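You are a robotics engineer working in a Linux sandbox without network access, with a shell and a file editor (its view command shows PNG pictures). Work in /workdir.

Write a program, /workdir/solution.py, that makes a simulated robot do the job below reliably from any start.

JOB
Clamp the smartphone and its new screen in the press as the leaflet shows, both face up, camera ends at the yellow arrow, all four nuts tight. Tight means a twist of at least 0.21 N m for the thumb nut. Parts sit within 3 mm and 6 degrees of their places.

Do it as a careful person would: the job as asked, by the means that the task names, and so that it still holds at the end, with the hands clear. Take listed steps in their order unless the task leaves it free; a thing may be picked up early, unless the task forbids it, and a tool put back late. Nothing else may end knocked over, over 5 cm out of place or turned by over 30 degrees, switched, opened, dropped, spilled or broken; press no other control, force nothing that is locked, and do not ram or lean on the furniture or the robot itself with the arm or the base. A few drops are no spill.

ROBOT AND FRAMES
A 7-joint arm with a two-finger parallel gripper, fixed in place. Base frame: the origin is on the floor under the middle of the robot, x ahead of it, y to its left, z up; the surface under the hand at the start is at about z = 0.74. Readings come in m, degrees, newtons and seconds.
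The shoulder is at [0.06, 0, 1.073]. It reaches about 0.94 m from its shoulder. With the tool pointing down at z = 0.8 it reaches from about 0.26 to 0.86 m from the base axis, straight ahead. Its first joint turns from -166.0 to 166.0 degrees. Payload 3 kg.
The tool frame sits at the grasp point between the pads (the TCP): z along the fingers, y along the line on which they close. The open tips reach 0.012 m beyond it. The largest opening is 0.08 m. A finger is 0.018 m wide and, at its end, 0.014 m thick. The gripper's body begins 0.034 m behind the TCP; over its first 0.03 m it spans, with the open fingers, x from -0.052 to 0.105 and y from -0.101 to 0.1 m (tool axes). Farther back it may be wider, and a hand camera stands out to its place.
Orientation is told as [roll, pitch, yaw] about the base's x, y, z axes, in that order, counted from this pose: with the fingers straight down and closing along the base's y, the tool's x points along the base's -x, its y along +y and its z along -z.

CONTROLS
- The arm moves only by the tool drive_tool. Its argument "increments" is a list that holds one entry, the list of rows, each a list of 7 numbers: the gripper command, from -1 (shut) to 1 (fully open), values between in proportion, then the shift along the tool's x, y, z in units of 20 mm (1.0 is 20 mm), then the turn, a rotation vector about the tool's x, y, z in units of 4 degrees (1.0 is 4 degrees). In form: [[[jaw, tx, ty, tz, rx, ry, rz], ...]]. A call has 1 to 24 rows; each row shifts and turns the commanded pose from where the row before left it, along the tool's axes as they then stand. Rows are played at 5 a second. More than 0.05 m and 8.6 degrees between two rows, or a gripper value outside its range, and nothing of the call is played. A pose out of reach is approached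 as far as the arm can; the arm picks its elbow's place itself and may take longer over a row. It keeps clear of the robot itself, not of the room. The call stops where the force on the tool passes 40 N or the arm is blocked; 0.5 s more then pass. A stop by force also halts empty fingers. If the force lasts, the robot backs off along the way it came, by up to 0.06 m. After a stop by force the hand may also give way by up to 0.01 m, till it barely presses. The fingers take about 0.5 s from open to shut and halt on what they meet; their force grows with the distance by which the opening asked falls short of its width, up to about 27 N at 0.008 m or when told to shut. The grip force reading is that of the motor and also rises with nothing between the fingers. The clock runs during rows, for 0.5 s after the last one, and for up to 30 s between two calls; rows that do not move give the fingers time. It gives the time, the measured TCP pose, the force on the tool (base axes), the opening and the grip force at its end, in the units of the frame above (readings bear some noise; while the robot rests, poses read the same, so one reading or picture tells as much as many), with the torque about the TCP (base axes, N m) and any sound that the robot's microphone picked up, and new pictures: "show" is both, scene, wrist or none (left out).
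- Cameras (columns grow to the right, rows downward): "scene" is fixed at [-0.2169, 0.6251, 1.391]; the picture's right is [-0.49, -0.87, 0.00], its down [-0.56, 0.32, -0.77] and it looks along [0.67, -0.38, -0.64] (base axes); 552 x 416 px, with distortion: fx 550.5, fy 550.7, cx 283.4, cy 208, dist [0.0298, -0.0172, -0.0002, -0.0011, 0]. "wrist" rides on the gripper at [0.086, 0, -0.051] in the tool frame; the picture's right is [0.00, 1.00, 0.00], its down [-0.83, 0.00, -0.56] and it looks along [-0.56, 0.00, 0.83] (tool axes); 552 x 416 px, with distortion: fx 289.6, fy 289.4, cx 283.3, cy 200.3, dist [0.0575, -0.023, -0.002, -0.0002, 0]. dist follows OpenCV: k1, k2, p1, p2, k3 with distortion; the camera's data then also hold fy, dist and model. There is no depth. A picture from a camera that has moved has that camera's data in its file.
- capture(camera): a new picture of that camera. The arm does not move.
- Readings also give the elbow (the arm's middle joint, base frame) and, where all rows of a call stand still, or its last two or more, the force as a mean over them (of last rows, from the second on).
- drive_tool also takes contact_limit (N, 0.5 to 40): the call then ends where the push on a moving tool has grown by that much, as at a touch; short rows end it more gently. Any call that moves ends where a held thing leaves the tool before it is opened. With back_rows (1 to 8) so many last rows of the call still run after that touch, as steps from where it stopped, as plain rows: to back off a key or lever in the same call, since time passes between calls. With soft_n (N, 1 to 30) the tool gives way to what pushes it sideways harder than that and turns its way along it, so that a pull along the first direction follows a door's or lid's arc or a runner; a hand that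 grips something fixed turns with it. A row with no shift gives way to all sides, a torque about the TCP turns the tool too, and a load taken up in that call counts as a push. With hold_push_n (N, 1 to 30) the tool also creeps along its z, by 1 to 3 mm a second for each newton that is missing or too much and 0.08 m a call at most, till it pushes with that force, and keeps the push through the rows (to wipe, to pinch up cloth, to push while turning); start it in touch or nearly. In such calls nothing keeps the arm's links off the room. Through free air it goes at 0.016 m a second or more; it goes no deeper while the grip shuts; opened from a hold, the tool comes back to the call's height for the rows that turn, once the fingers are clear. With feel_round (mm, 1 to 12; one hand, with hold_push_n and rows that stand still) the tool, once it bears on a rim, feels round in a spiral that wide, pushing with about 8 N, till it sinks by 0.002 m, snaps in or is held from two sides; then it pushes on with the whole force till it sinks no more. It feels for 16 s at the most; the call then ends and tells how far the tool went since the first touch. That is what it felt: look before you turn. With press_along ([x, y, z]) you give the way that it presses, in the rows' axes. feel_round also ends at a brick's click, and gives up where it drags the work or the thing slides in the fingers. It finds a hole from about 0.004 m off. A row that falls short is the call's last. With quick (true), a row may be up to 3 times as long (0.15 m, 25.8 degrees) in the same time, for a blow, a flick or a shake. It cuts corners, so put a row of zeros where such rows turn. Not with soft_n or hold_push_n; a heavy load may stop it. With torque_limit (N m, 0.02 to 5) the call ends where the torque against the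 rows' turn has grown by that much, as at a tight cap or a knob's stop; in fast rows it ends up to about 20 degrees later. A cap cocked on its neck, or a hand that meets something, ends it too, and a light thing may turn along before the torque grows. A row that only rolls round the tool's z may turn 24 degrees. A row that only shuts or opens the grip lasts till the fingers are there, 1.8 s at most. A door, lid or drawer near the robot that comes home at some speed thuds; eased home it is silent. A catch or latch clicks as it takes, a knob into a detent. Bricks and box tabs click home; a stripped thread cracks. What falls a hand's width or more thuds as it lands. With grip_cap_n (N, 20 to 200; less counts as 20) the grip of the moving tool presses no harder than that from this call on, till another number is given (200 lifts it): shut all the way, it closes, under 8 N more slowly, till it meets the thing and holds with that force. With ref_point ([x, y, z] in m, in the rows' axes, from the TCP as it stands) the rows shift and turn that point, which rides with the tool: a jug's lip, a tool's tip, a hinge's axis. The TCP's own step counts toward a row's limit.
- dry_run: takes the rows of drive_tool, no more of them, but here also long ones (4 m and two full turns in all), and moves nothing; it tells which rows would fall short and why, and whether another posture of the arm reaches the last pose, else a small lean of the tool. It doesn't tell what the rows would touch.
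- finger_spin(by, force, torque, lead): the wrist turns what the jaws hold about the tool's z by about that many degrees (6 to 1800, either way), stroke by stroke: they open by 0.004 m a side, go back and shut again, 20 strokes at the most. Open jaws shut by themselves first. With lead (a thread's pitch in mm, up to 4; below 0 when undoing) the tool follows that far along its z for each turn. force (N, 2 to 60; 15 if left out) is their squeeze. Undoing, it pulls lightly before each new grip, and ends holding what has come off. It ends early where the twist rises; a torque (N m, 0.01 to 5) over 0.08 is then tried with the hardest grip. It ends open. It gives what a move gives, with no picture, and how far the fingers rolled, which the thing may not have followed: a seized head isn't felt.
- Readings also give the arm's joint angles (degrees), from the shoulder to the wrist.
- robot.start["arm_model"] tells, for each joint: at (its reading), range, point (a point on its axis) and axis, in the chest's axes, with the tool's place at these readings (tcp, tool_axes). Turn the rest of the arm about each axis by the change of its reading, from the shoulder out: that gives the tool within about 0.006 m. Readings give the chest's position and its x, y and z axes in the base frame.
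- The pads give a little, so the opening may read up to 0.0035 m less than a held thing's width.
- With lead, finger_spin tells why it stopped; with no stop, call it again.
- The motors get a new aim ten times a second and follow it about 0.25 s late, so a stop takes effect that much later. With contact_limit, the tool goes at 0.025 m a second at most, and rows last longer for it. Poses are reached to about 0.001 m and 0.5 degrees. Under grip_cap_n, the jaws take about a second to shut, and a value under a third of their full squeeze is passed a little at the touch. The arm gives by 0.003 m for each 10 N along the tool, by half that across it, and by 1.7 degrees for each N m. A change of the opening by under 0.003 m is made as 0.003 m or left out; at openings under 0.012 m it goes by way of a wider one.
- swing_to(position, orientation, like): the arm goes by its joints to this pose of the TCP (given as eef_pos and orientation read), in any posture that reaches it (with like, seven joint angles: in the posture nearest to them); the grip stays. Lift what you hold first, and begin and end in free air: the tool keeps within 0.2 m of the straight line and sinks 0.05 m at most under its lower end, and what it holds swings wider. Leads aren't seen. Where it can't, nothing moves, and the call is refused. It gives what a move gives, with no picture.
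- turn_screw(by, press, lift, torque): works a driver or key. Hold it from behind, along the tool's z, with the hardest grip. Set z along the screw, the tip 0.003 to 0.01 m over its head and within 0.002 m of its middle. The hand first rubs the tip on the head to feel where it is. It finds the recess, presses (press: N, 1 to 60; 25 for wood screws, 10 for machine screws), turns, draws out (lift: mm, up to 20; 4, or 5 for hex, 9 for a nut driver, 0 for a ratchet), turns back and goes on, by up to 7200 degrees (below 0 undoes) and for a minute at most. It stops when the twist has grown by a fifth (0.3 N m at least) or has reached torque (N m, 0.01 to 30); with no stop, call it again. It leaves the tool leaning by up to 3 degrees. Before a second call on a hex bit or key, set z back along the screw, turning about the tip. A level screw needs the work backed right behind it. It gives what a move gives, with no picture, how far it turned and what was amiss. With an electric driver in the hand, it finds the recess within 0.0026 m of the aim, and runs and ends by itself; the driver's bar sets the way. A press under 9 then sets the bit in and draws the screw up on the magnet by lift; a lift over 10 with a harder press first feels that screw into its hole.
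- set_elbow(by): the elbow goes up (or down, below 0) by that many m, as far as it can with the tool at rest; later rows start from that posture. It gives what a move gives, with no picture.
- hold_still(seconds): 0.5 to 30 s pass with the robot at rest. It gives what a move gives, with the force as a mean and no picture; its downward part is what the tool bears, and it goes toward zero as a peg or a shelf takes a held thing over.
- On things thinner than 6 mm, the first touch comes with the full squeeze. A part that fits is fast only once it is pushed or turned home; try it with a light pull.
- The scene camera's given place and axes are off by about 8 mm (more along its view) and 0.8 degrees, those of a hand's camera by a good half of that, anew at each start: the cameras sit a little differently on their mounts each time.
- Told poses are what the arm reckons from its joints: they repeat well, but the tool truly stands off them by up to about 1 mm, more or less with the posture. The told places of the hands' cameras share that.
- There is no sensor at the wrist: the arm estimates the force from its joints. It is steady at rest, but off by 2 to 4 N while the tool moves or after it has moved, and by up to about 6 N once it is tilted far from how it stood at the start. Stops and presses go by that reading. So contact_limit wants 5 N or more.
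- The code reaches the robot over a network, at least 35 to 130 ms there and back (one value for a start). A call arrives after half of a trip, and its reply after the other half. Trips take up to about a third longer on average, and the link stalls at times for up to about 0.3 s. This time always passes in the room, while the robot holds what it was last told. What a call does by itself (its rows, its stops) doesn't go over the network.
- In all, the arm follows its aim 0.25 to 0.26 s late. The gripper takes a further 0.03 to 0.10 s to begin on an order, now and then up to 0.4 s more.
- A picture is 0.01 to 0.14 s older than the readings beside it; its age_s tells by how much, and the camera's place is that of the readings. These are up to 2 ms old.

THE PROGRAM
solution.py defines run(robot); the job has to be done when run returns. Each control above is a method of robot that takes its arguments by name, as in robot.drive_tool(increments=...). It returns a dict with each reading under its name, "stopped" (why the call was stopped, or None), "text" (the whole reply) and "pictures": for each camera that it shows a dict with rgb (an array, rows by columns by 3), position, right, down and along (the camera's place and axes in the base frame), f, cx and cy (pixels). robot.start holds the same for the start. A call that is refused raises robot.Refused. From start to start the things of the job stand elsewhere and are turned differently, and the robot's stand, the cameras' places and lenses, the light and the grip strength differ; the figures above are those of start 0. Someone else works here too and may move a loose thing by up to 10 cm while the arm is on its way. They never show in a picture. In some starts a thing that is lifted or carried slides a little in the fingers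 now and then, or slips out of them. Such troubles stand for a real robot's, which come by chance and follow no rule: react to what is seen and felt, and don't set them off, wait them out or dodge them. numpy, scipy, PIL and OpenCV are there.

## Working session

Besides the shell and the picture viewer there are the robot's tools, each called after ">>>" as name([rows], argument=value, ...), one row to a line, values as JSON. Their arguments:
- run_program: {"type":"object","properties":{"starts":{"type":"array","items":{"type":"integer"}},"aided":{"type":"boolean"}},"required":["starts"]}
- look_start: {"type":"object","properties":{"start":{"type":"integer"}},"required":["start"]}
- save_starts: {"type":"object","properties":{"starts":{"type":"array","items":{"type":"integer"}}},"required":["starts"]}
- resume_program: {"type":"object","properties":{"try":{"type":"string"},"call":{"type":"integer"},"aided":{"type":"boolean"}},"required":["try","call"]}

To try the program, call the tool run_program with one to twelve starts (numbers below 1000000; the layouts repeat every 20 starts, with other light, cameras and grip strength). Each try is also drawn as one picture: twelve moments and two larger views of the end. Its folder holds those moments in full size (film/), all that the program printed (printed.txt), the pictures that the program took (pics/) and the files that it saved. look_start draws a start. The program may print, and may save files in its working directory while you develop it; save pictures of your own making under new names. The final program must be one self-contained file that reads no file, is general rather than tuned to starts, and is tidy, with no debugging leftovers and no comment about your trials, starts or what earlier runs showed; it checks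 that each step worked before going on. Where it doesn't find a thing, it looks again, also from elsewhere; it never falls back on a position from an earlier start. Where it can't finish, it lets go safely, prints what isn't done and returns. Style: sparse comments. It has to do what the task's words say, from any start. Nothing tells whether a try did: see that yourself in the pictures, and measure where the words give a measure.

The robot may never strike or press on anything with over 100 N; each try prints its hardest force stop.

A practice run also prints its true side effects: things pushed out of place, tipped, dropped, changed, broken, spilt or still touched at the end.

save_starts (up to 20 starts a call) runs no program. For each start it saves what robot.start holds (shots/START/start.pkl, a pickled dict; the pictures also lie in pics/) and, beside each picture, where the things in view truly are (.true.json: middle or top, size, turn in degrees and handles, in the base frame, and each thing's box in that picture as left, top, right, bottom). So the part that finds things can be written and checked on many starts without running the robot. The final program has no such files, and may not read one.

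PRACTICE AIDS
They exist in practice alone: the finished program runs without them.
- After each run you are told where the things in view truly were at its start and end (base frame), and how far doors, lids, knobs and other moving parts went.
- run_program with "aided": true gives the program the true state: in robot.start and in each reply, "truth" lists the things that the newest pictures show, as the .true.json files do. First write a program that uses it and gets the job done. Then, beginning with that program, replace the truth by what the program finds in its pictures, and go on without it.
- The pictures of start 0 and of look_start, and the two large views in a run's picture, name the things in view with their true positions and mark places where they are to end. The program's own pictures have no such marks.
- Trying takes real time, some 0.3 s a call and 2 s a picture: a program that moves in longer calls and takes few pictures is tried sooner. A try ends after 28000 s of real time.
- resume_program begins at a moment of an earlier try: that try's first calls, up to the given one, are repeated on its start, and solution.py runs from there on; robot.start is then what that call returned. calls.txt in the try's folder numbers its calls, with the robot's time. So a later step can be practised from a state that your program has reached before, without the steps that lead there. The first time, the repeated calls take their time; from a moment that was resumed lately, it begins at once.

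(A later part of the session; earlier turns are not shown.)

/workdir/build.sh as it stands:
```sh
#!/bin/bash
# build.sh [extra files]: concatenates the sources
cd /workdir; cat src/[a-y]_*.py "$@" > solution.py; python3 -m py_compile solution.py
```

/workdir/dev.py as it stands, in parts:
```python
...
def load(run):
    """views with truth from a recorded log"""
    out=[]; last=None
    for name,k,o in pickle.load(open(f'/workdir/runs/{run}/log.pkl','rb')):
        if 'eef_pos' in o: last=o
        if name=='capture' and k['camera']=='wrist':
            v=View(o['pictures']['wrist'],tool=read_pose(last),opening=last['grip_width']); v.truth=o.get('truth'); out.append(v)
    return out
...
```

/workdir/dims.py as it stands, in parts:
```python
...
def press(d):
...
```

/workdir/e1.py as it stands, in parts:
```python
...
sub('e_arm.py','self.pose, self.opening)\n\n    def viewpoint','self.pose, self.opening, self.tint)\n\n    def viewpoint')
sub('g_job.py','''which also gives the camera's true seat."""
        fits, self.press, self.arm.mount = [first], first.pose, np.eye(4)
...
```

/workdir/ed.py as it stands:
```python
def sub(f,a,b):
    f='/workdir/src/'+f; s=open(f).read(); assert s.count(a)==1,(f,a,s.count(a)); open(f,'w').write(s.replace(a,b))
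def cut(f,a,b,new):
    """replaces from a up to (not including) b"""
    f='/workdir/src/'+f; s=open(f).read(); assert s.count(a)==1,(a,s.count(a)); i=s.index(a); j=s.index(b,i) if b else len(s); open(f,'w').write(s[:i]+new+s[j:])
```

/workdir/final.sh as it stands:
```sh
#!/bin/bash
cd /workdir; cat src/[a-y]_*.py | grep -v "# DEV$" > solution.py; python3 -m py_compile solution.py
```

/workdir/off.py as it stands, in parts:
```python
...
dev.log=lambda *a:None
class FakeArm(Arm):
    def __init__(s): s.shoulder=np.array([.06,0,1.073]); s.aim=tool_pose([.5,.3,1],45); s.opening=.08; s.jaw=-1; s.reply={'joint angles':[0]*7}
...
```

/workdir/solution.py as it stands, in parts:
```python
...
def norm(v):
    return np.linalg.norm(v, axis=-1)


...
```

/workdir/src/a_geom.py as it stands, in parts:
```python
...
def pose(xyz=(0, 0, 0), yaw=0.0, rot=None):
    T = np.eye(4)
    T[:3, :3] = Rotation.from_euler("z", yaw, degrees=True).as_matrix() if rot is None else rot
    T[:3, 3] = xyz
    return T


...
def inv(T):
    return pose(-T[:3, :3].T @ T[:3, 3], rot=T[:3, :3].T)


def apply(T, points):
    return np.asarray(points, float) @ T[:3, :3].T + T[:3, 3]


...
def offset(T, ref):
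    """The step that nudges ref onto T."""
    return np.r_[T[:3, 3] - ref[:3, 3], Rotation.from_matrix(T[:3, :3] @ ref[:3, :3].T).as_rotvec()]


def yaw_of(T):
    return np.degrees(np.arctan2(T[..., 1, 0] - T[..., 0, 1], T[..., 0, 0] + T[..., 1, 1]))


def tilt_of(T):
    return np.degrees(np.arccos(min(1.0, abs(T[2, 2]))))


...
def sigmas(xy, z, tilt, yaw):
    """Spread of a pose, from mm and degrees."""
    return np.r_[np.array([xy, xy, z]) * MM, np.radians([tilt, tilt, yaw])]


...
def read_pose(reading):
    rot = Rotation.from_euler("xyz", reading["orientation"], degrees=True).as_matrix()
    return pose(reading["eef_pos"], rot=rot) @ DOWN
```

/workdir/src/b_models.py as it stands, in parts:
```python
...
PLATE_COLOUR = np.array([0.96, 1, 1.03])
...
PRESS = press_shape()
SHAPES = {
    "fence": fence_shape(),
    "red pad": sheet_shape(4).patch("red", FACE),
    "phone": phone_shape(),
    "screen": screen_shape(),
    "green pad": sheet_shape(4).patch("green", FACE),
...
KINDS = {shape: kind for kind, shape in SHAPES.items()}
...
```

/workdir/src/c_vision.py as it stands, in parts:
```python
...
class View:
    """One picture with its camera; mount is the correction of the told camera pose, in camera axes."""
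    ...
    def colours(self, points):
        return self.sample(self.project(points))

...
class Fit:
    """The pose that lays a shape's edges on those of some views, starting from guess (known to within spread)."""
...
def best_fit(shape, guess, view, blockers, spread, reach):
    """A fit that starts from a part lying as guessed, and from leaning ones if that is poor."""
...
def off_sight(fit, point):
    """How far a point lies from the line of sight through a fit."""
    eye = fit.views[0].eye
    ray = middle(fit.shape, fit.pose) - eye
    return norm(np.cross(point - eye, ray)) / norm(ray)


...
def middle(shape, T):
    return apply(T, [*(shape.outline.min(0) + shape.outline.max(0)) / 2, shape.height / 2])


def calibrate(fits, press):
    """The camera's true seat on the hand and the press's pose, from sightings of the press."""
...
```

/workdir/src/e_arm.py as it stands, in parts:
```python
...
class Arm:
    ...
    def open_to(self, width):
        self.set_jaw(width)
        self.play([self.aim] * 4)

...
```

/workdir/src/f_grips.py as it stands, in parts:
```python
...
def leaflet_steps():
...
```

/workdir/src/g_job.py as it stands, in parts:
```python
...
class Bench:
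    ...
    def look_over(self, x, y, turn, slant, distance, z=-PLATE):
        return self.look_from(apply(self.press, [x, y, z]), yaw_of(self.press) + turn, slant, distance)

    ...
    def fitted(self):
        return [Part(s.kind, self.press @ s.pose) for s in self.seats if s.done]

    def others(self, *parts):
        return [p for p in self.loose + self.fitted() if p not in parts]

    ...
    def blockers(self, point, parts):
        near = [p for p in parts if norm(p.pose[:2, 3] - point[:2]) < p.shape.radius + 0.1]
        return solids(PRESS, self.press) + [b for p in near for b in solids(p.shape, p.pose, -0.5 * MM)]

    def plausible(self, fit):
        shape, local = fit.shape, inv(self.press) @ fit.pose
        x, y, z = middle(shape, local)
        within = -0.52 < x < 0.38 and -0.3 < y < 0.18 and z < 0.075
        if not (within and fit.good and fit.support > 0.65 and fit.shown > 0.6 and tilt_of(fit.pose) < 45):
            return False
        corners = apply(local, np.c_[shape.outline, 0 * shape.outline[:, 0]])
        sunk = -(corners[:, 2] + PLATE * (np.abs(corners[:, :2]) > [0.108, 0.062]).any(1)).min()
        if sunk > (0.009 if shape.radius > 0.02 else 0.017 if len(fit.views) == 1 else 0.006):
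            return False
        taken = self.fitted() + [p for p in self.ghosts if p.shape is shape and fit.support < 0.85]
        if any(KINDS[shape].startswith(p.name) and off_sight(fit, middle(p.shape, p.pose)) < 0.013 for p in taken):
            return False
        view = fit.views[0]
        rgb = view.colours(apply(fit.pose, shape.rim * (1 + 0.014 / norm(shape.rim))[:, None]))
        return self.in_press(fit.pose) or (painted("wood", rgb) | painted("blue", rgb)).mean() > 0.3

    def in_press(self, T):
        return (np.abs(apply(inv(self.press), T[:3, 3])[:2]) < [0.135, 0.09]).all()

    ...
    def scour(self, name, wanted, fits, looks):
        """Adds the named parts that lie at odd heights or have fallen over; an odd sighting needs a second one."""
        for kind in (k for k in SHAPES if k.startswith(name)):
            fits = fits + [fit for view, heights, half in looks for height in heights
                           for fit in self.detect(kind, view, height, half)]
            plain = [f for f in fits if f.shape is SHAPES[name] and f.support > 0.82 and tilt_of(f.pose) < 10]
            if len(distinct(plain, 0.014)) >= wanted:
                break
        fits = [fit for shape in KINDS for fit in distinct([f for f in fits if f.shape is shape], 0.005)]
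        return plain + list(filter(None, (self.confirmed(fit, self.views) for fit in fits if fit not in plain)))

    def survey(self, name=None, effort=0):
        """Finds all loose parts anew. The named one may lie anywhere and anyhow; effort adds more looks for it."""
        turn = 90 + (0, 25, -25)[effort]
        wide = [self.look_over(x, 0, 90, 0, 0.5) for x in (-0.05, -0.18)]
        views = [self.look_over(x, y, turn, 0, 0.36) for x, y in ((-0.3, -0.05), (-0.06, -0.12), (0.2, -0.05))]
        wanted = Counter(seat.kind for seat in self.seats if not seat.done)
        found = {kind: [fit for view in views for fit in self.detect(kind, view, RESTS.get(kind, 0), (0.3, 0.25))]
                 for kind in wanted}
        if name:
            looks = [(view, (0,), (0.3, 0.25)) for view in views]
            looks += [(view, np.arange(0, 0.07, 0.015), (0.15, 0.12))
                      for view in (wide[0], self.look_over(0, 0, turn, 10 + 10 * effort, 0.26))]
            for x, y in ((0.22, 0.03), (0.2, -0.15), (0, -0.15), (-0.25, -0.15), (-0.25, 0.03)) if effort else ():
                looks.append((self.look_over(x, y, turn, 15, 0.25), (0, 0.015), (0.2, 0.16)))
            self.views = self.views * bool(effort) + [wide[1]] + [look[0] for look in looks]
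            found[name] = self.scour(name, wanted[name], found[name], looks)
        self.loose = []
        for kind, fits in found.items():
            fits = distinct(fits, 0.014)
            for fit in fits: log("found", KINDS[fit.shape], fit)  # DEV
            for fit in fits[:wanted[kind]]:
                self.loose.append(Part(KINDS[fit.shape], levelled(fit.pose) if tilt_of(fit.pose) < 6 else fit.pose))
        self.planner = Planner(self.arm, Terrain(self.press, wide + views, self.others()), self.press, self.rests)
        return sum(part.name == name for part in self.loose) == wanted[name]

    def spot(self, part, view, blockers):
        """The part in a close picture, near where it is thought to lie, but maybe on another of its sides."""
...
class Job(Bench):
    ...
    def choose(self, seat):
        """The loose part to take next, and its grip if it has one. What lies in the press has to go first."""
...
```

View /workdir/m188.png

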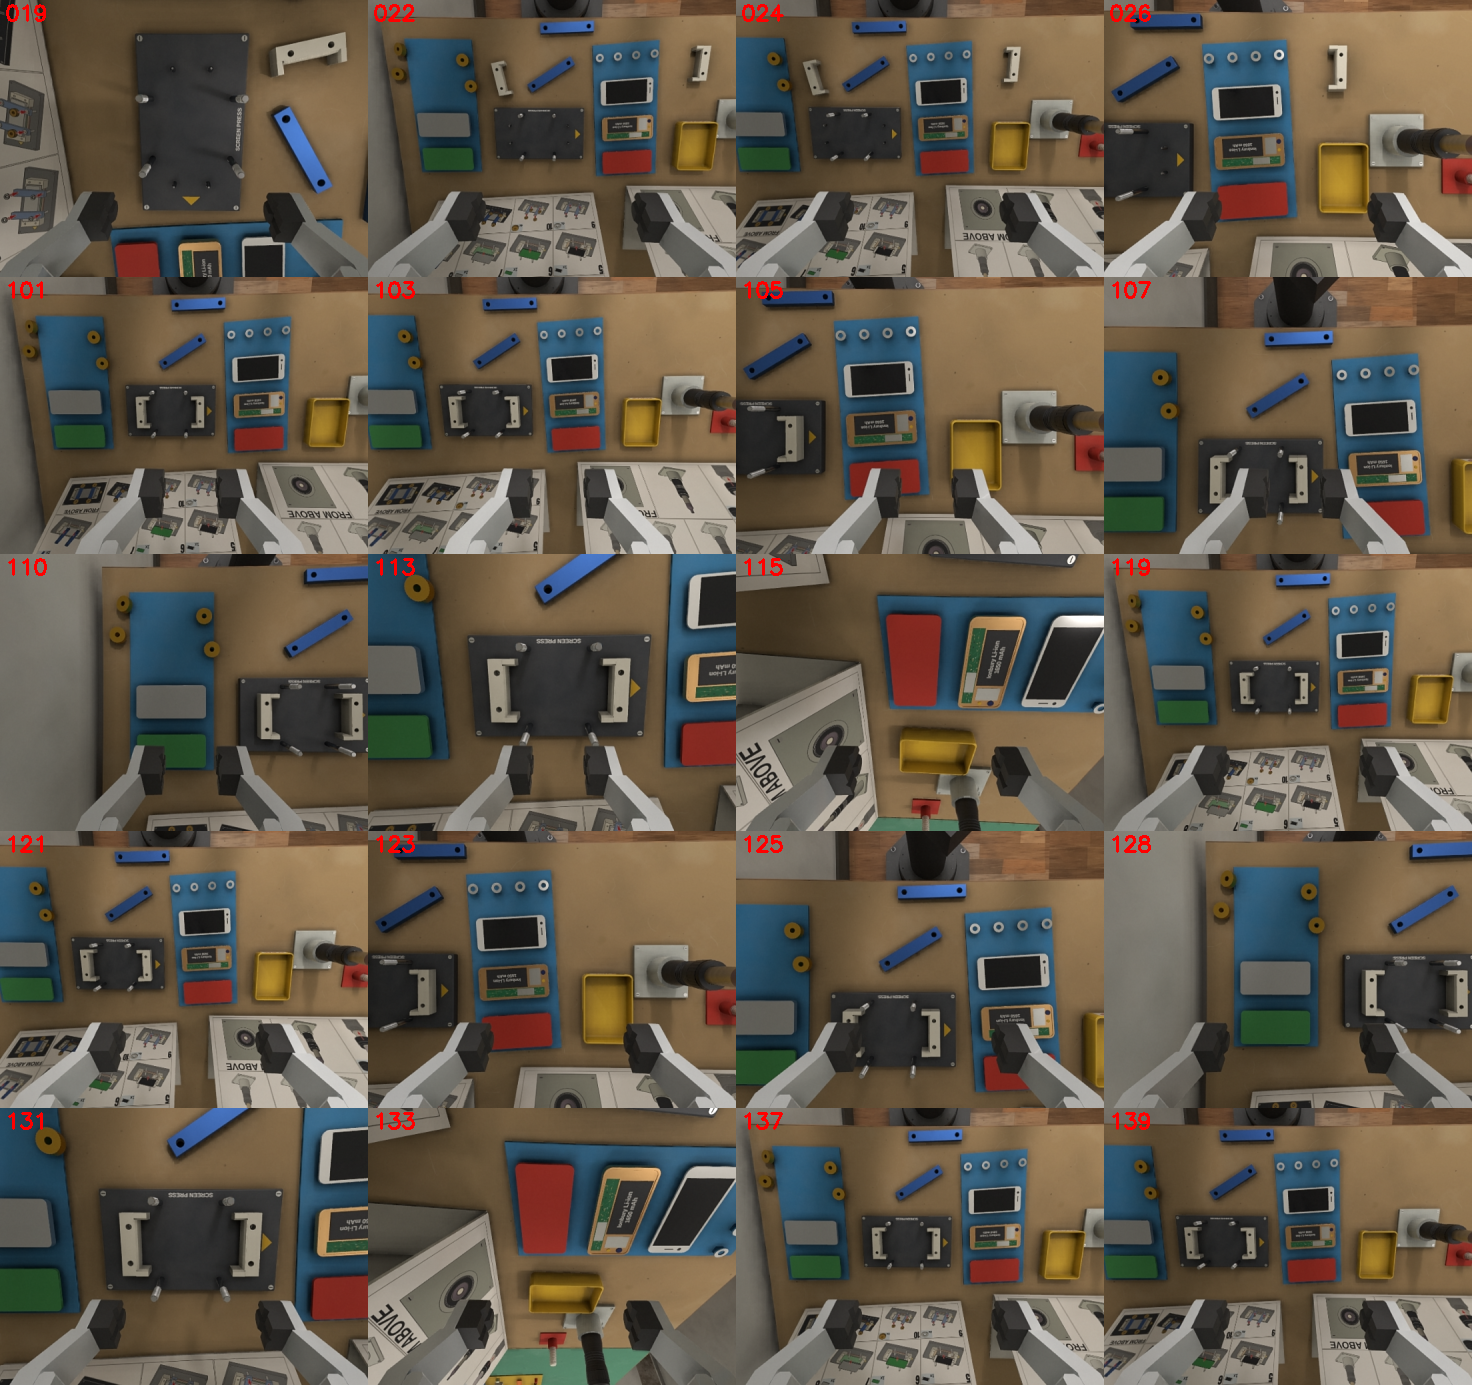

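```bash
cd /workdir && sed -n '200,240p' src/b_models.py; cat > t70.py <<'E'
from off import *
import json
R='runs/061_start188/pics/'
def pic(i):
    p=json.load(open(R+f'{i:03d}_wrist.json')); p['rgb']=cv2.imread(R+f'{i:03d}_wrist.png')[...,::-1]; return p
L,F=pickle.load(open('runs/053_start166/log.pkl','rb'))
s=L[0][2]; told_mount=inv(read_pose(s))@View(dict(s['pictures']['wrist'],rgb=np.zeros((4,4,3)))).told
mount=np.eye(4); tint=1.
def view(i,op=.08):
    p=pic(i); t=View(p).told; v=View(p,mount,t@inv(told_mount),op,tint); v.call=i; return v
P=pose([.4825,.391,.756],-45)
fits=[Fit(PRESS,P,[view(i)],sigmas(6,6,1,1),reach=12) for i in (6,8,11,13,16,19)]
mount,P=calibrate([f for f in fits if f.good],P); print(offset(mount,np.eye(4))*1e3,P[:3,3],yaw_of(P))
g=np.median(np.vstack([f.views[0].colours(apply(f.pose,PRESS.patches['grey'])) for f in fits]),0); tint=g/g[1]/PLATE_COLOUR; print(tint)
def bench(done=2):
    J=Job.__new__(Job); J.arm=FakeArm(); J.seats=leaflet_steps(); J.press=P; J.planner=None; J.loose=[];J.bumps=[];J.ghosts=[];J.released=np.eye(4); J.rests=[]; J.views=[]
    for x in J.seats[:done]: x.done=True
    return J
if __name__=='__main__':
  dev.log=lambda *a:print(*a) if a[1]=='red pad' or a[0]=='look' else None
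  for ids,op,nxt in (((101,103,105,107,110,113),.027,115),((119,121,123,125,128,131),.071,133)):
    J=bench(); it=iter(ids); J.look_over=J.look_from=lambda *a,**k:view(next(it),op)
    print(J.survey('red pad'))
    part,g=J.choose(J.seats[2]); print(part.pose[:3,3],g and (g.cost,g.pose[:3,3]))
    v=view(nxt,.071); print('tool',v.tool[:3,3]); bl=J.blockers(part.pose[:3,3],J.others(part)); print('spot',J.spot(part,v,bl))
    print([best_fit(part.shape,T,v,bl,sigmas(6,4,2,3),9) for T in [part.pose,pose([.376,.601,.751],-41)]])
E
python3 t70.py
```

```text
    "nut": ring_shape(4.7, 14, 14.1, 4.05, "gold"),
    "fence on its ears": fallen_fence_shape(False),
    "fence on its back": fallen_fence_shape(True),
    "bar on its edge": fallen_bar_shape(),
    "nut on its head": overturned_nut_shape(),
    "nut on its rim": rolling_nut_shape(),
}
KINDS = {shape: kind for kind, shape in SHAPES.items()}


def painted(paint, rgb):
    r, g, b = np.moveaxis(rgb + 4, -1, 0)
    most, least = rgb.max(-1) + 4, rgb.min(-1) + 4
    if paint == "even":
        return (least > 0.68 * most) & (most > 65) & (np.abs(np.log(most / np.median(most))) < 0.45)
    return {
        "red": (r > 1.5 * g) & (r > 1.5 * b),
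        "green": (g > 1.15 * r) & (g > 1.1 * b),
        "blue": (b > 1.25 * r) & (b > 1.1 * g),
        "gold": (r > 1.9 * b) & (g > 1.6 * b) & (r > 0.95 * g) | (g > 235) & (b < 0.8 * g),
        "pale": (least > 0.62 * most) & (most > 65),
        "grey": least > 0.62 * most,
        "wood": (r > 1.02 * g) & (r < 1.5 * g) & (r > 1.33 * b) & (r < 2.6 * b),
    }[paint]

[-0.938  2.087 -4.459 -0.347 -6.632 -2.169] [0.482 0.39  0.756] -45.03396362356812
[1.05  1.    0.962]
found red pad <[384.5 572.7 801.5] yaw -40.2 tilt 5.7 sup 0.92 shown 1.00 paint 0.80>
True
[0.384 0.573 0.802] (np.float64(0.2930596470338196), array([0.   , 0.   , 0.011]))
tool [0.386 0.574 0.912]
spot None
[<[388.1 571.4 822.4] yaw -41.5 tilt 2.3 sup 0.71 shown 1.00 paint 0.45>, <[375.4 601.3 750.9] yaw -41.5 tilt 0.6 sup 0.99 shown 1.00 paint 1.00>]
found red pad <[384.6 574.5 796.2] yaw -38.9 tilt 7.9 sup 0.91 shown 1.00 paint 0.80>
found red pad <[378.1 603.  742.7] yaw -41.2 tilt 5.1 sup 0.98 shown 0.73 paint 1.00>
found red pad <[365.6 613.5 743.6] yaw -41.6 tilt 4.6 sup 0.85 shown 0.82 paint 0.79>
True
[0.385 0.575 0.796] (np.float64(0.2907348149471369), array([ 0.   , -0.   ,  0.011]))
tool [0.4   0.571 0.906]
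spot None
[<[388.6 570.5 802.5] yaw -43.6 tilt 7.8 sup 0.52 shown 1.00 paint 0.30>, <[375.7 601.3 750.7] yaw -41.5 tilt 0.4 sup 0.99 shown 1.00 paint 1.00>]
```

```bash
cd /workdir && cp -r src src_bak5 && python3 - <<'E'
from ed import *
cut('g_job.py','        taken = self.fitted() + [p for p in self.ghosts','        view = fit.views[0]','''        fitted, ghosts = ([p for p in parts if off_sight(fit, middle(p.shape, p.pose)) < 0.013]
                          for parts in (self.fitted(), self.ghosts))
        if any(KINDS[shape].startswith(p.name) for p in fitted):
            return False
        # The more often a close look has found nothing there, the clearer a sighting has to be.
        misses = sum(p.shape is shape for p in ghosts)
        if misses and fit.support < min(0.8 + 0.05 * misses, 0.96):
            return False
''')
sub('g_job.py','''            plain = [f for f in fits if f.shape is SHAPES[name] and f.support > 0.82 and tilt_of(f.pose) < 10]
''','''            plain = [f for f in fits if f.shape is SHAPES[name] and f.support > 0.82 and tilt_of(f.pose) < 10
                     and (self.in_press(f.pose) or f.pose[2, 3] < self.press[2, 3] + 0.01)]
''')
sub('g_job.py','''        wide = [self.look_over(x, 0, 90, 0, 0.5) for x in (-0.05, -0.18)]
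''','''        wide = [self.look_over(x, 0, 90, 0, 0.5) for x in (-0.05, -0.18)]
        self.arm.open_to(0.08)
''')
E
sed -i "s/^class FakeArm(Arm):/class FakeArm(Arm):\n    def open_to(s,w): pass/" off.py; python3 t70.py; python3 - <<'E'
import pickle,glob
for f in sorted(glob.glob('/workdir/runs/0[45]*/log.pkl')):
    try: L,F=pickle.load(open(f,'rb'))
    except Exception: continue
    txt=open(f.replace('log.pkl','dev.txt')).read().split('\n')
    for i,(n,k,o) in enumerate(L):
        s=o.get('stopped') or ''
        if 'force' in s and 'as much as' not in s:
            prev=[l for l in txt if l and l.split()[0].isdigit() and int(l.split()[0])<i and l.split()[1] in('==','slide','set','spin','pull','down')][-2:]
            print(f.split('/')[-2],i,n,[a for a in k if a!='increments'],s[:70],o['eef_pos'],o['orientation'],o['joint angles'],[p[:60] for p in prev])
E
```

```text
[-0.938  2.087 -4.459 -0.347 -6.632 -2.169] [0.482 0.39  0.756] -45.03396362356812
[1.05  1.    0.962]
found red pad <[387.6 591.7 748.7] yaw -40.5 tilt 3.8 sup 0.66 shown 1.00 paint 0.80>
True
[0.388 0.592 0.749] (np.float64(2.8530131505911616), array([ 0.001, -0.   ,  0.01 ]))
tool [0.386 0.574 0.912]
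spot <[377.7 599.2 751.6] yaw -41.4 tilt 2.5 sup 0.90 shown 1.00 paint 1.00>
[<[388.3 589.9 751.3] yaw -41.4 tilt 0.9 sup 0.64 shown 1.00 paint 0.80>, <[375.4 601.3 750.9] yaw -41.5 tilt 0.6 sup 0.99 shown 1.00 paint 1.00>]
found red pad <[378.1 603.  742.7] yaw -41.2 tilt 5.1 sup 0.98 shown 0.73 paint 1.00>
found red pad <[365.6 613.5 743.6] yaw -41.6 tilt 4.6 sup 0.85 shown 0.82 paint 0.79>
True
[0.378 0.603 0.743] (np.float64(9.896439392350915), array([0.036, 0.   , 0.014]))
tool [0.4   0.571 0.906]
spot <[375.6 601.4 750.6] yaw -41.5 tilt 0.3 sup 0.99 shown 1.00 paint 1.00>
[<[378.1 599.2 751.1] yaw -41.5 tilt 2.3 sup 0.89 shown 1.00 paint 1.00>, <[375.7 601.3 750.7] yaw -41.5 tilt 0.4 sup 0.99 shown 1.00 paint 1.00>]
047_start132 187 drive_tool ['contact_limit'] stopped in row 4: the force on the tool passed its limit at 40 N (the  [0.4041, 0.2001, 0.7527] [-0.1, 0.1, 136.4] [25.7, 22.1, 2.2, 153.0, -10.0, 4.9, -98.7] ['177 set 0.0002 [-0.15  0.08  0.2   1.89 -1.78 -1.8 ] True', '184 == bar [ 0.6 34.   8.5  0.   0.   0.  13.5 38.   0.  25.']
048_start138 130 drive_tool [] stopped in row 24: the force on the tool passed its limit at 279 N (th [0.6694, 0.4842, 0.8112] [0.7, 21.9, 179.2] [34.3, 54.7, 7.4, 78.2, -36.1, 35.5, -113.8] ['129 == green pad None', '129 slide [222.31 103.33  10.88 222.33  90.33  10.88] 35.0']
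048_start138 148 drive_tool [] stopped in row 24: the force on the tool passed its limit at 108 N (th [0.6693, 0.4853, 0.8116] [-0.1, 21.9, 179.1] [32.6, 54.8, 9.5, 78.3, -38.1, 35.4, -113.0] ['147 == green pad None', '147 slide [222.48 103.16  11.08 222.47  90.16  11.08] 35.0']
048_start138 197 drive_tool [] stopped in row 24: the force on the tool passed its limit at 40 N (the [0.6278, 0.5124, 0.823] [0.2, 18.4, 168.3] [32.1, 54.0, 16.6, 77.3, -40.8, 45.7, -99.5] ['196 == green pad None', '196 slide [222.36 103.69  10.89 222.36  90.69  10.89] 35.0']
052_start151 187 drive_tool ['contact_limit'] stopped in row 7: the force on the tool passed its limit at 42 N (the  [0.4302, 0.3281, 0.763] [0.0, 4.9, -137.6] [9.2, 31.7, 25.0, 135.2, -48.7, 15.8, -145.0] ['182 == bar None', '182 slide [   7.31  -80.71    6.22   26.33 -101.65    6.22] ']
```

```bash
cd /workdir && ./build.sh x_dev.py
```

```text
(no output)
```

>>> run_program(starts=[188,181,183])

```text
start 188: the program ran to its end; ended at 1802 s after 826 calls; force stops 0; side effects: none; picture: runs/062_start188/film.png
truly, at the start (base frame, m): end fence middle [0.1, 0.54, 0.75], turned 135.0 degrees; end fence middle [0.449, 0.233, 0.75], turned -34.0 degrees; red silicone pad middle [0.376, 0.601, 0.753], turned -41.0 degrees; open smartphone middle [0.317, 0.535, 0.754], turned -41.0 degrees; new screen middle [0.258, 0.468, 0.752], turned -41.0 degrees; green foam pad middle [0.695, 0.271, 0.753], turned -45.0 degrees; pressure block middle [0.632, 0.208, 0.755], turned -45.0 degrees; clamp bar middle [0.358, 0.308, 0.745], turned 77.0 degrees; clamp bar middle [0.258, 0.262, 0.745], turned -133.0 degrees; washer middle [0.156, 0.448, 0.752], turned -41.0 degrees; washer middle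 [0.188, 0.42, 0.752], turned -41.0 degrees; washer middle [0.219, 0.393, 0.752], turned -41.0 degrees; washer middle [0.251, 0.365, 0.752], turned -41.0 degrees; thumb nut middle [0.514, 0.193, 0.751], turned -179.0 degrees; thumb nut middle [0.615, 0.054, 0.747], turned -40.0 degrees; thumb nut middle [0.482, 0.141, 0.751], turned 47.0 degrees
truly, at the end (base frame, m): end fence middle [0.435, 0.437, 0.766], turned 135.0 degrees; end fence middle [0.529, 0.343, 0.766], turned -45.0 degrees; open smartphone middle [0.482, 0.39, 0.762], turned -45.0 degrees; new screen middle [0.481, 0.39, 0.767], turned -45.0 degrees; green foam pad middle [0.482, 0.39, 0.77], turned -44.0 degrees; pressure block middle [0.482, 0.391, 0.776], turned -45.0 degrees; clamp bar middle [0.455, 0.417, 0.785], turned -45.0 degrees; clamp bar middle [0.509, 0.364, 0.785], turned 135.0 degrees; thumb nut middle [0.42, 0.382, 0.799], turned -149.0 degrees; thumb nut middle [0.491, 0.453, 0.799], turned -15.0 degrees; thumb nut middle [0.544, 0.399, 0.799], turned 77.0 degrees; thumb nut middle [0.474, 0.328, 0.799], turned -96.0 degrees; parts mat middle [0.606, 0.182, 0.745], turned -45.0 degrees; parts mat middle [0.292, 0.507, 0.745], turned -41.0 degrees; leaflet middle [0.718, 0.538, 0.873], turned -42.0 degrees
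Setback with the block: the arm stopped on its way (stopped in row 7: the held thing left the tool; the commanded pose is now the measured one).
Setback with the nut: the nut isn't where it was.
Done: the press is assembled, and the nuts take [0.44 0.44 0.45 0.56] N m.
troubles: [['156', 'the arm stopped on its way (stopped in row 7: th'], ['373', "the nut isn't where it was"]]
calls 827 real 3023 robot 1801.5

start 181: the program ran to its end; ended at 1598 s after 675 calls; force stops 0; side effects: none; picture: runs/062_start181/film.png
truly, at the start (base frame, m): end fence middle [0.296, 0.438, 0.75], turned 137.0 degrees; end fence middle [0.382, 0.262, 0.75], turned 129.0 degrees; red silicone pad middle [0.359, 0.678, 0.753], turned -43.0 degrees; open smartphone middle [0.299, 0.612, 0.754], turned -43.0 degrees; new screen middle [0.238, 0.547, 0.752], turned -43.0 degrees; green foam pad middle [0.682, 0.344, 0.753], turned -36.0 degrees; pressure block middle [0.629, 0.272, 0.755], turned -36.0 degrees; clamp bar middle [0.312, 0.321, 0.745], turned 83.0 degrees; clamp bar middle [0.441, 0.339, 0.745], turned 63.0 degrees; washer middle [0.136, 0.529, 0.752], turned -43.0 degrees; washer middle [0.167, 0.501, 0.752], turned -43.0 degrees; washer middle [0.198, 0.472, 0.752], turned -43.0 degrees; washer middle [0.229, 0.444, 0.752], turned -43.0 degrees; thumb nut middle [0.526, 0.238, 0.751], turned -167.0 degrees; thumb nut middle [0.577, 0.173, 0.751], turned -115.0 degrees; thumb nut middle [0.426, 0.22, 0.747], turned -146.0 degrees
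truly, at the end (base frame, m): end fence middle [0.435, 0.509, 0.766], turned 135.0 degrees; end fence middle [0.529, 0.415, 0.766], turned -45.0 degrees; open smartphone middle [0.482, 0.462, 0.762], turned -45.0 degrees; green foam pad middle [0.481, 0.462, 0.769], turned -45.0 degrees; pressure block middle [0.481, 0.461, 0.775], turned -45.0 degrees; clamp bar middle [0.456, 0.488, 0.784], turned -45.0 degrees; clamp bar middle [0.509, 0.435, 0.784], turned -45.0 degrees; thumb nut middle [0.544, 0.47, 0.798], turned 161.0 degrees; thumb nut middle [0.42, 0.453, 0.798], turned -160.0 degrees; thumb nut middle [0.491, 0.523, 0.798], turned 97.0 degrees; thumb nut middle [0.474, 0.399, 0.798], turned -25.0 degrees; parts mat middle [0.608, 0.243, 0.745], turned -36.0 degrees; leaflet middle [0.71, 0.582, 0.873], turned -47.0 degrees; parts mat middle [0.273, 0.585, 0.745], turned -43.0 degrees
Setback with the fence: the fence isn't where it was.
Done: the press is assembled, and the nuts take [0.41 0.39 0.31 0.34] N m.
troubles: [['30', "the fence isn't where it was"]]
calls 676 real 2324 robot 1598.0

start 183: the program ran to its end; ended at 1642 s after 759 calls; force stops 0; side effects: none; picture: runs/062_start183/film.png
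truly, at the start (base frame, m): end fence middle [0.176, 0.376, 0.75], turned -22.0 degrees; end fence middle [0.339, 0.227, 0.75], turned -38.0 degrees; red silicone pad middle [0.252, 0.64, 0.753], turned -46.0 degrees; open smartphone middle [0.187, 0.579, 0.754], turned -46.0 degrees; new screen middle [0.122, 0.518, 0.752], turned -46.0 degrees; green foam pad middle [0.589, 0.306, 0.753], turned -45.0 degrees; pressure block middle [0.526, 0.243, 0.755], turned -45.0 degrees; clamp bar middle [0.262, 0.399, 0.745], turned -144.0 degrees; clamp bar middle [0.246, 0.285, 0.745], turned 99.0 degrees; washer middle [0.02, 0.507, 0.752], turned -46.0 degrees; washer middle [0.049, 0.477, 0.752], turned -46.0 degrees; washer middle [0.078, 0.446, 0.752], turned -46.0 degrees; washer middle [0.106, 0.416, 0.752], turned -46.0 degrees; thumb nut middle [0.469, 0.202, 0.751], turned 82.0 degrees; thumb nut middle [0.531, 0.148, 0.751], turned -148.0 degrees; thumb nut middle [0.407, 0.187, 0.751], turned 70.0 degrees
truly, at the end (base frame, m): end fence middle [0.423, 0.378, 0.766], turned -45.0 degrees; end fence middle [0.329, 0.472, 0.766], turned 135.0 degrees; red silicone pad middle [0.377, 0.426, 0.758], turned -45.0 degrees; open smartphone middle [0.377, 0.425, 0.763], turned -45.0 degrees; green foam pad middle [0.376, 0.426, 0.771], turned 135.0 degrees; pressure block middle [0.377, 0.425, 0.777], turned -45.0 degrees; clamp bar middle [0.403, 0.398, 0.786], turned 135.0 degrees; clamp bar middle [0.349, 0.453, 0.786], turned 135.0 degrees; thumb nut middle [0.368, 0.363, 0.8], turned 52.0 degrees; thumb nut middle [0.438, 0.434, 0.8], turned -159.0 degrees; thumb nut middle [0.314, 0.417, 0.8], turned 59.0 degrees; thumb nut middle [0.385, 0.488, 0.8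], turned 9.0 degrees; parts mat middle [0.5, 0.217, 0.745], turned -45.0 degrees; leaflet middle [0.569, 0.556, 0.873], turned -46.0 degrees; parts mat middle [0.16, 0.554, 0.745], turned -46.0 degrees
Setback with the fence: the fence isn't where it was.
Setback with the nut: the arm stopped on its way (stopped in row 10: the held thing left the tool; the commanded pose is now the measured one).
Done: the press is assembled, and the nuts take [0.33 0.37 0.42 0.38] N m.
troubles: [['31', "the fence isn't where it was"], ['385', 'the arm stopped on its way (stopped in row 10: t']]
calls 760 real 1951 robot 1642.3
```

```bash
cd /workdir && ./final.sh && cp solution.py final_v3.py && diff final_v2.py final_v3.py; python3 - <<'E'
import pickle,glob,numpy as np
for f in sorted(glob.glob('/workdir/runs/062*/log.pkl')):
    L,F=pickle.load(open(f,'rb')); txt=open(f.replace('log.pkl','dev.txt')).read().split('\n')
    top=sorted(((np.linalg.norm(o['wrist_force']),i) for i,(n,k,o) in enumerate(L) if 'wrist_force' in o),reverse=True)[:5]
    print(f.split('/')[-2])
    for v,i in top:
        n,k,o=L[i]; prev=[l for l in txt if l and l.split()[0].isdigit() and int(l.split()[0])<i and l.split()[1] in('==','slide','set','spin','pull','down')][-1:]
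        print('   ',round(v),i,n,[a for a in k if a!='increments'],o['wrist_force'],(o['stopped'] or '')[:50],[p[:40] for p in prev])
    kind=None; s=[]
    for l in txt:
        w=l.split()
        if len(w)>2 and w[1]=='==': kind=w[2]
        if len(w)>2 and w[1]=='set' and w[2]!='again' and kind in('washer','nut'): s.append(f'{kind[0]}{float(w[2])*1e3:.0f}')
    print('   ',*s)
    print('   ',{(n,(o.get('stopped') or '').split(':')[-1][:60]) for n,k,o in L if o.get('stopped')})
E
```

```text
1308,1309c1308,1314
<         taken = self.fitted() + [p for p in self.ghosts if p.shape is shape and fit.support < 0.85]
<         if any(KINDS[shape].startswith(p.name) and off_sight(fit, middle(p.shape, p.pose)) < 0.013 for p in taken):
---
>         fitted, ghosts = ([p for p in parts if off_sight(fit, middle(p.shape, p.pose)) < 0.013]
>                           for parts in (self.fitted(), self.ghosts))
>         if any(KINDS[shape].startswith(p.name) for p in fitted):
>             return False
>         # The more often a close look has found nothing there, the clearer a sighting has to be.
>         misses = sum(p.shape is shape for p in ghosts)
>         if misses and fit.support < min(0.8 + 0.05 * misses, 0.96):
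1339c1344,1345
<             plain = [f for f in fits if f.shape is SHAPES[name] and f.support > 0.82 and tilt_of(f.pose) < 10]
---
>             plain = [f for f in fits if f.shape is SHAPES[name] and f.support > 0.82 and tilt_of(f.pose) < 10
>                      and (self.in_press(f.pose) or f.pose[2, 3] < self.press[2, 3] + 0.01)]
1348a1355
>         self.arm.open_to(0.08)
062_start181
    7 568 drive_tool [] [-1.9, -5.9, 4.0]  ['479 spin 260 260.0 None']
    6 83 drive_tool ['contact_limit'] [0.2, 0.8, 5.5]  ['74 down None [ 0.65 -0.19  0.19 -4.76  2']
    5 569 drive_tool [] [-1.0, -4.2, 2.2]  ['479 spin 260 260.0 None']
    5 572 drive_tool [] [-0.9, -3.4, 3.1]  ['479 spin 260 260.0 None']
    5 203 drive_tool ['contact_limit'] [0.3, -1.3, 4.4]  ['191 down None [ 0.07  0.5  -0.51 -1.73  ']
    w4 w3 w5 w4 n6 n6 n6 n6
    {('finger_spin', 'it turns too hard, or the strokes slip, at about 0.47 N m'), ('drive_tool', ' the force on the tool changed by as much as was asked; the ')}
062_start183
    7 724 drive_tool [] [-1.0, -6.8, -0.4]  ['655 pull 0.0545 [19.26 17.34 16.26 19.98']
    6 727 drive_tool [] [-2.0, -6.1, -0.1]  ['655 pull 0.0545 [19.26 17.34 16.26 19.98']
    6 598 drive_tool [] [3.5, -5.1, 0.6]  ['554 spin 260 15.0 it turns too hard, or ']
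    6 723 drive_tool [] [-0.6, -5.3, 2.0]  ['655 pull 0.0545 [19.26 17.34 16.26 19.98']
    6 471 drive_tool [] [4.6, 2.3, -2.4]  ['461 down None [ 0.49 -0.31  0.38 -2.39 -']
    w6 w5 w6 w5 n6 n6 n7 n6
    {('finger_spin', 'it turns too hard, or the strokes slip, at about 0.28 N m'), ('finger_spin', 'it turns too hard, or the strokes slip, at about 0.39 N m'), ('drive_tool', ' the held thing left the tool; the commanded pose is now the'), ('finger_spin', 'it turns too hard, or the strokes slip, at about 0.49 N m'), ('finger_spin', 'it turns too hard, or the strokes slip, at about 0.46 N m'), ('drive_tool', ' the force on the tool changed by as much as was asked; the ')}
062_start188
    7 792 drive_tool [] [-1.5, -6.9, -0.1]  ['722 pull 0.1245 [20.41 23.34 23.48 21.76']
    7 785 drive_tool [] [1.7, -6.3, -2.3]  ['722 pull 0.1245 [20.41 23.34 23.48 21.76']
    7 744 drive_tool [] [-2.7, -6.0, -1.0]  ['722 pull 0.1245 [20.41 23.34 23.48 21.76']
    7 765 drive_tool [] [-2.2, -6.1, 0.5]  ['722 pull 0.1245 [20.41 23.34 23.48 21.76']
    6 761 drive_tool [] [-3.7, -5.1, -0.3]  ['722 pull 0.1245 [20.41 23.34 23.48 21.76']
    w4 w5 w4 w5 n5 n7 n6 n6
    {('drive_tool', ' the held thing left the tool; the commanded pose is now the'), ('finger_spin', 'it turns too hard, or the strokes slip, at about 0.63 N m'), ('finger_spin', 'it turns too hard, or the strokes slip, at about 0.49 N m'), ('drive_tool', ' the force on the tool changed by as much as was asked; the '), ('finger_spin', 'it turns too hard, or the strokes slip, at about 0.58 N m')}
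```

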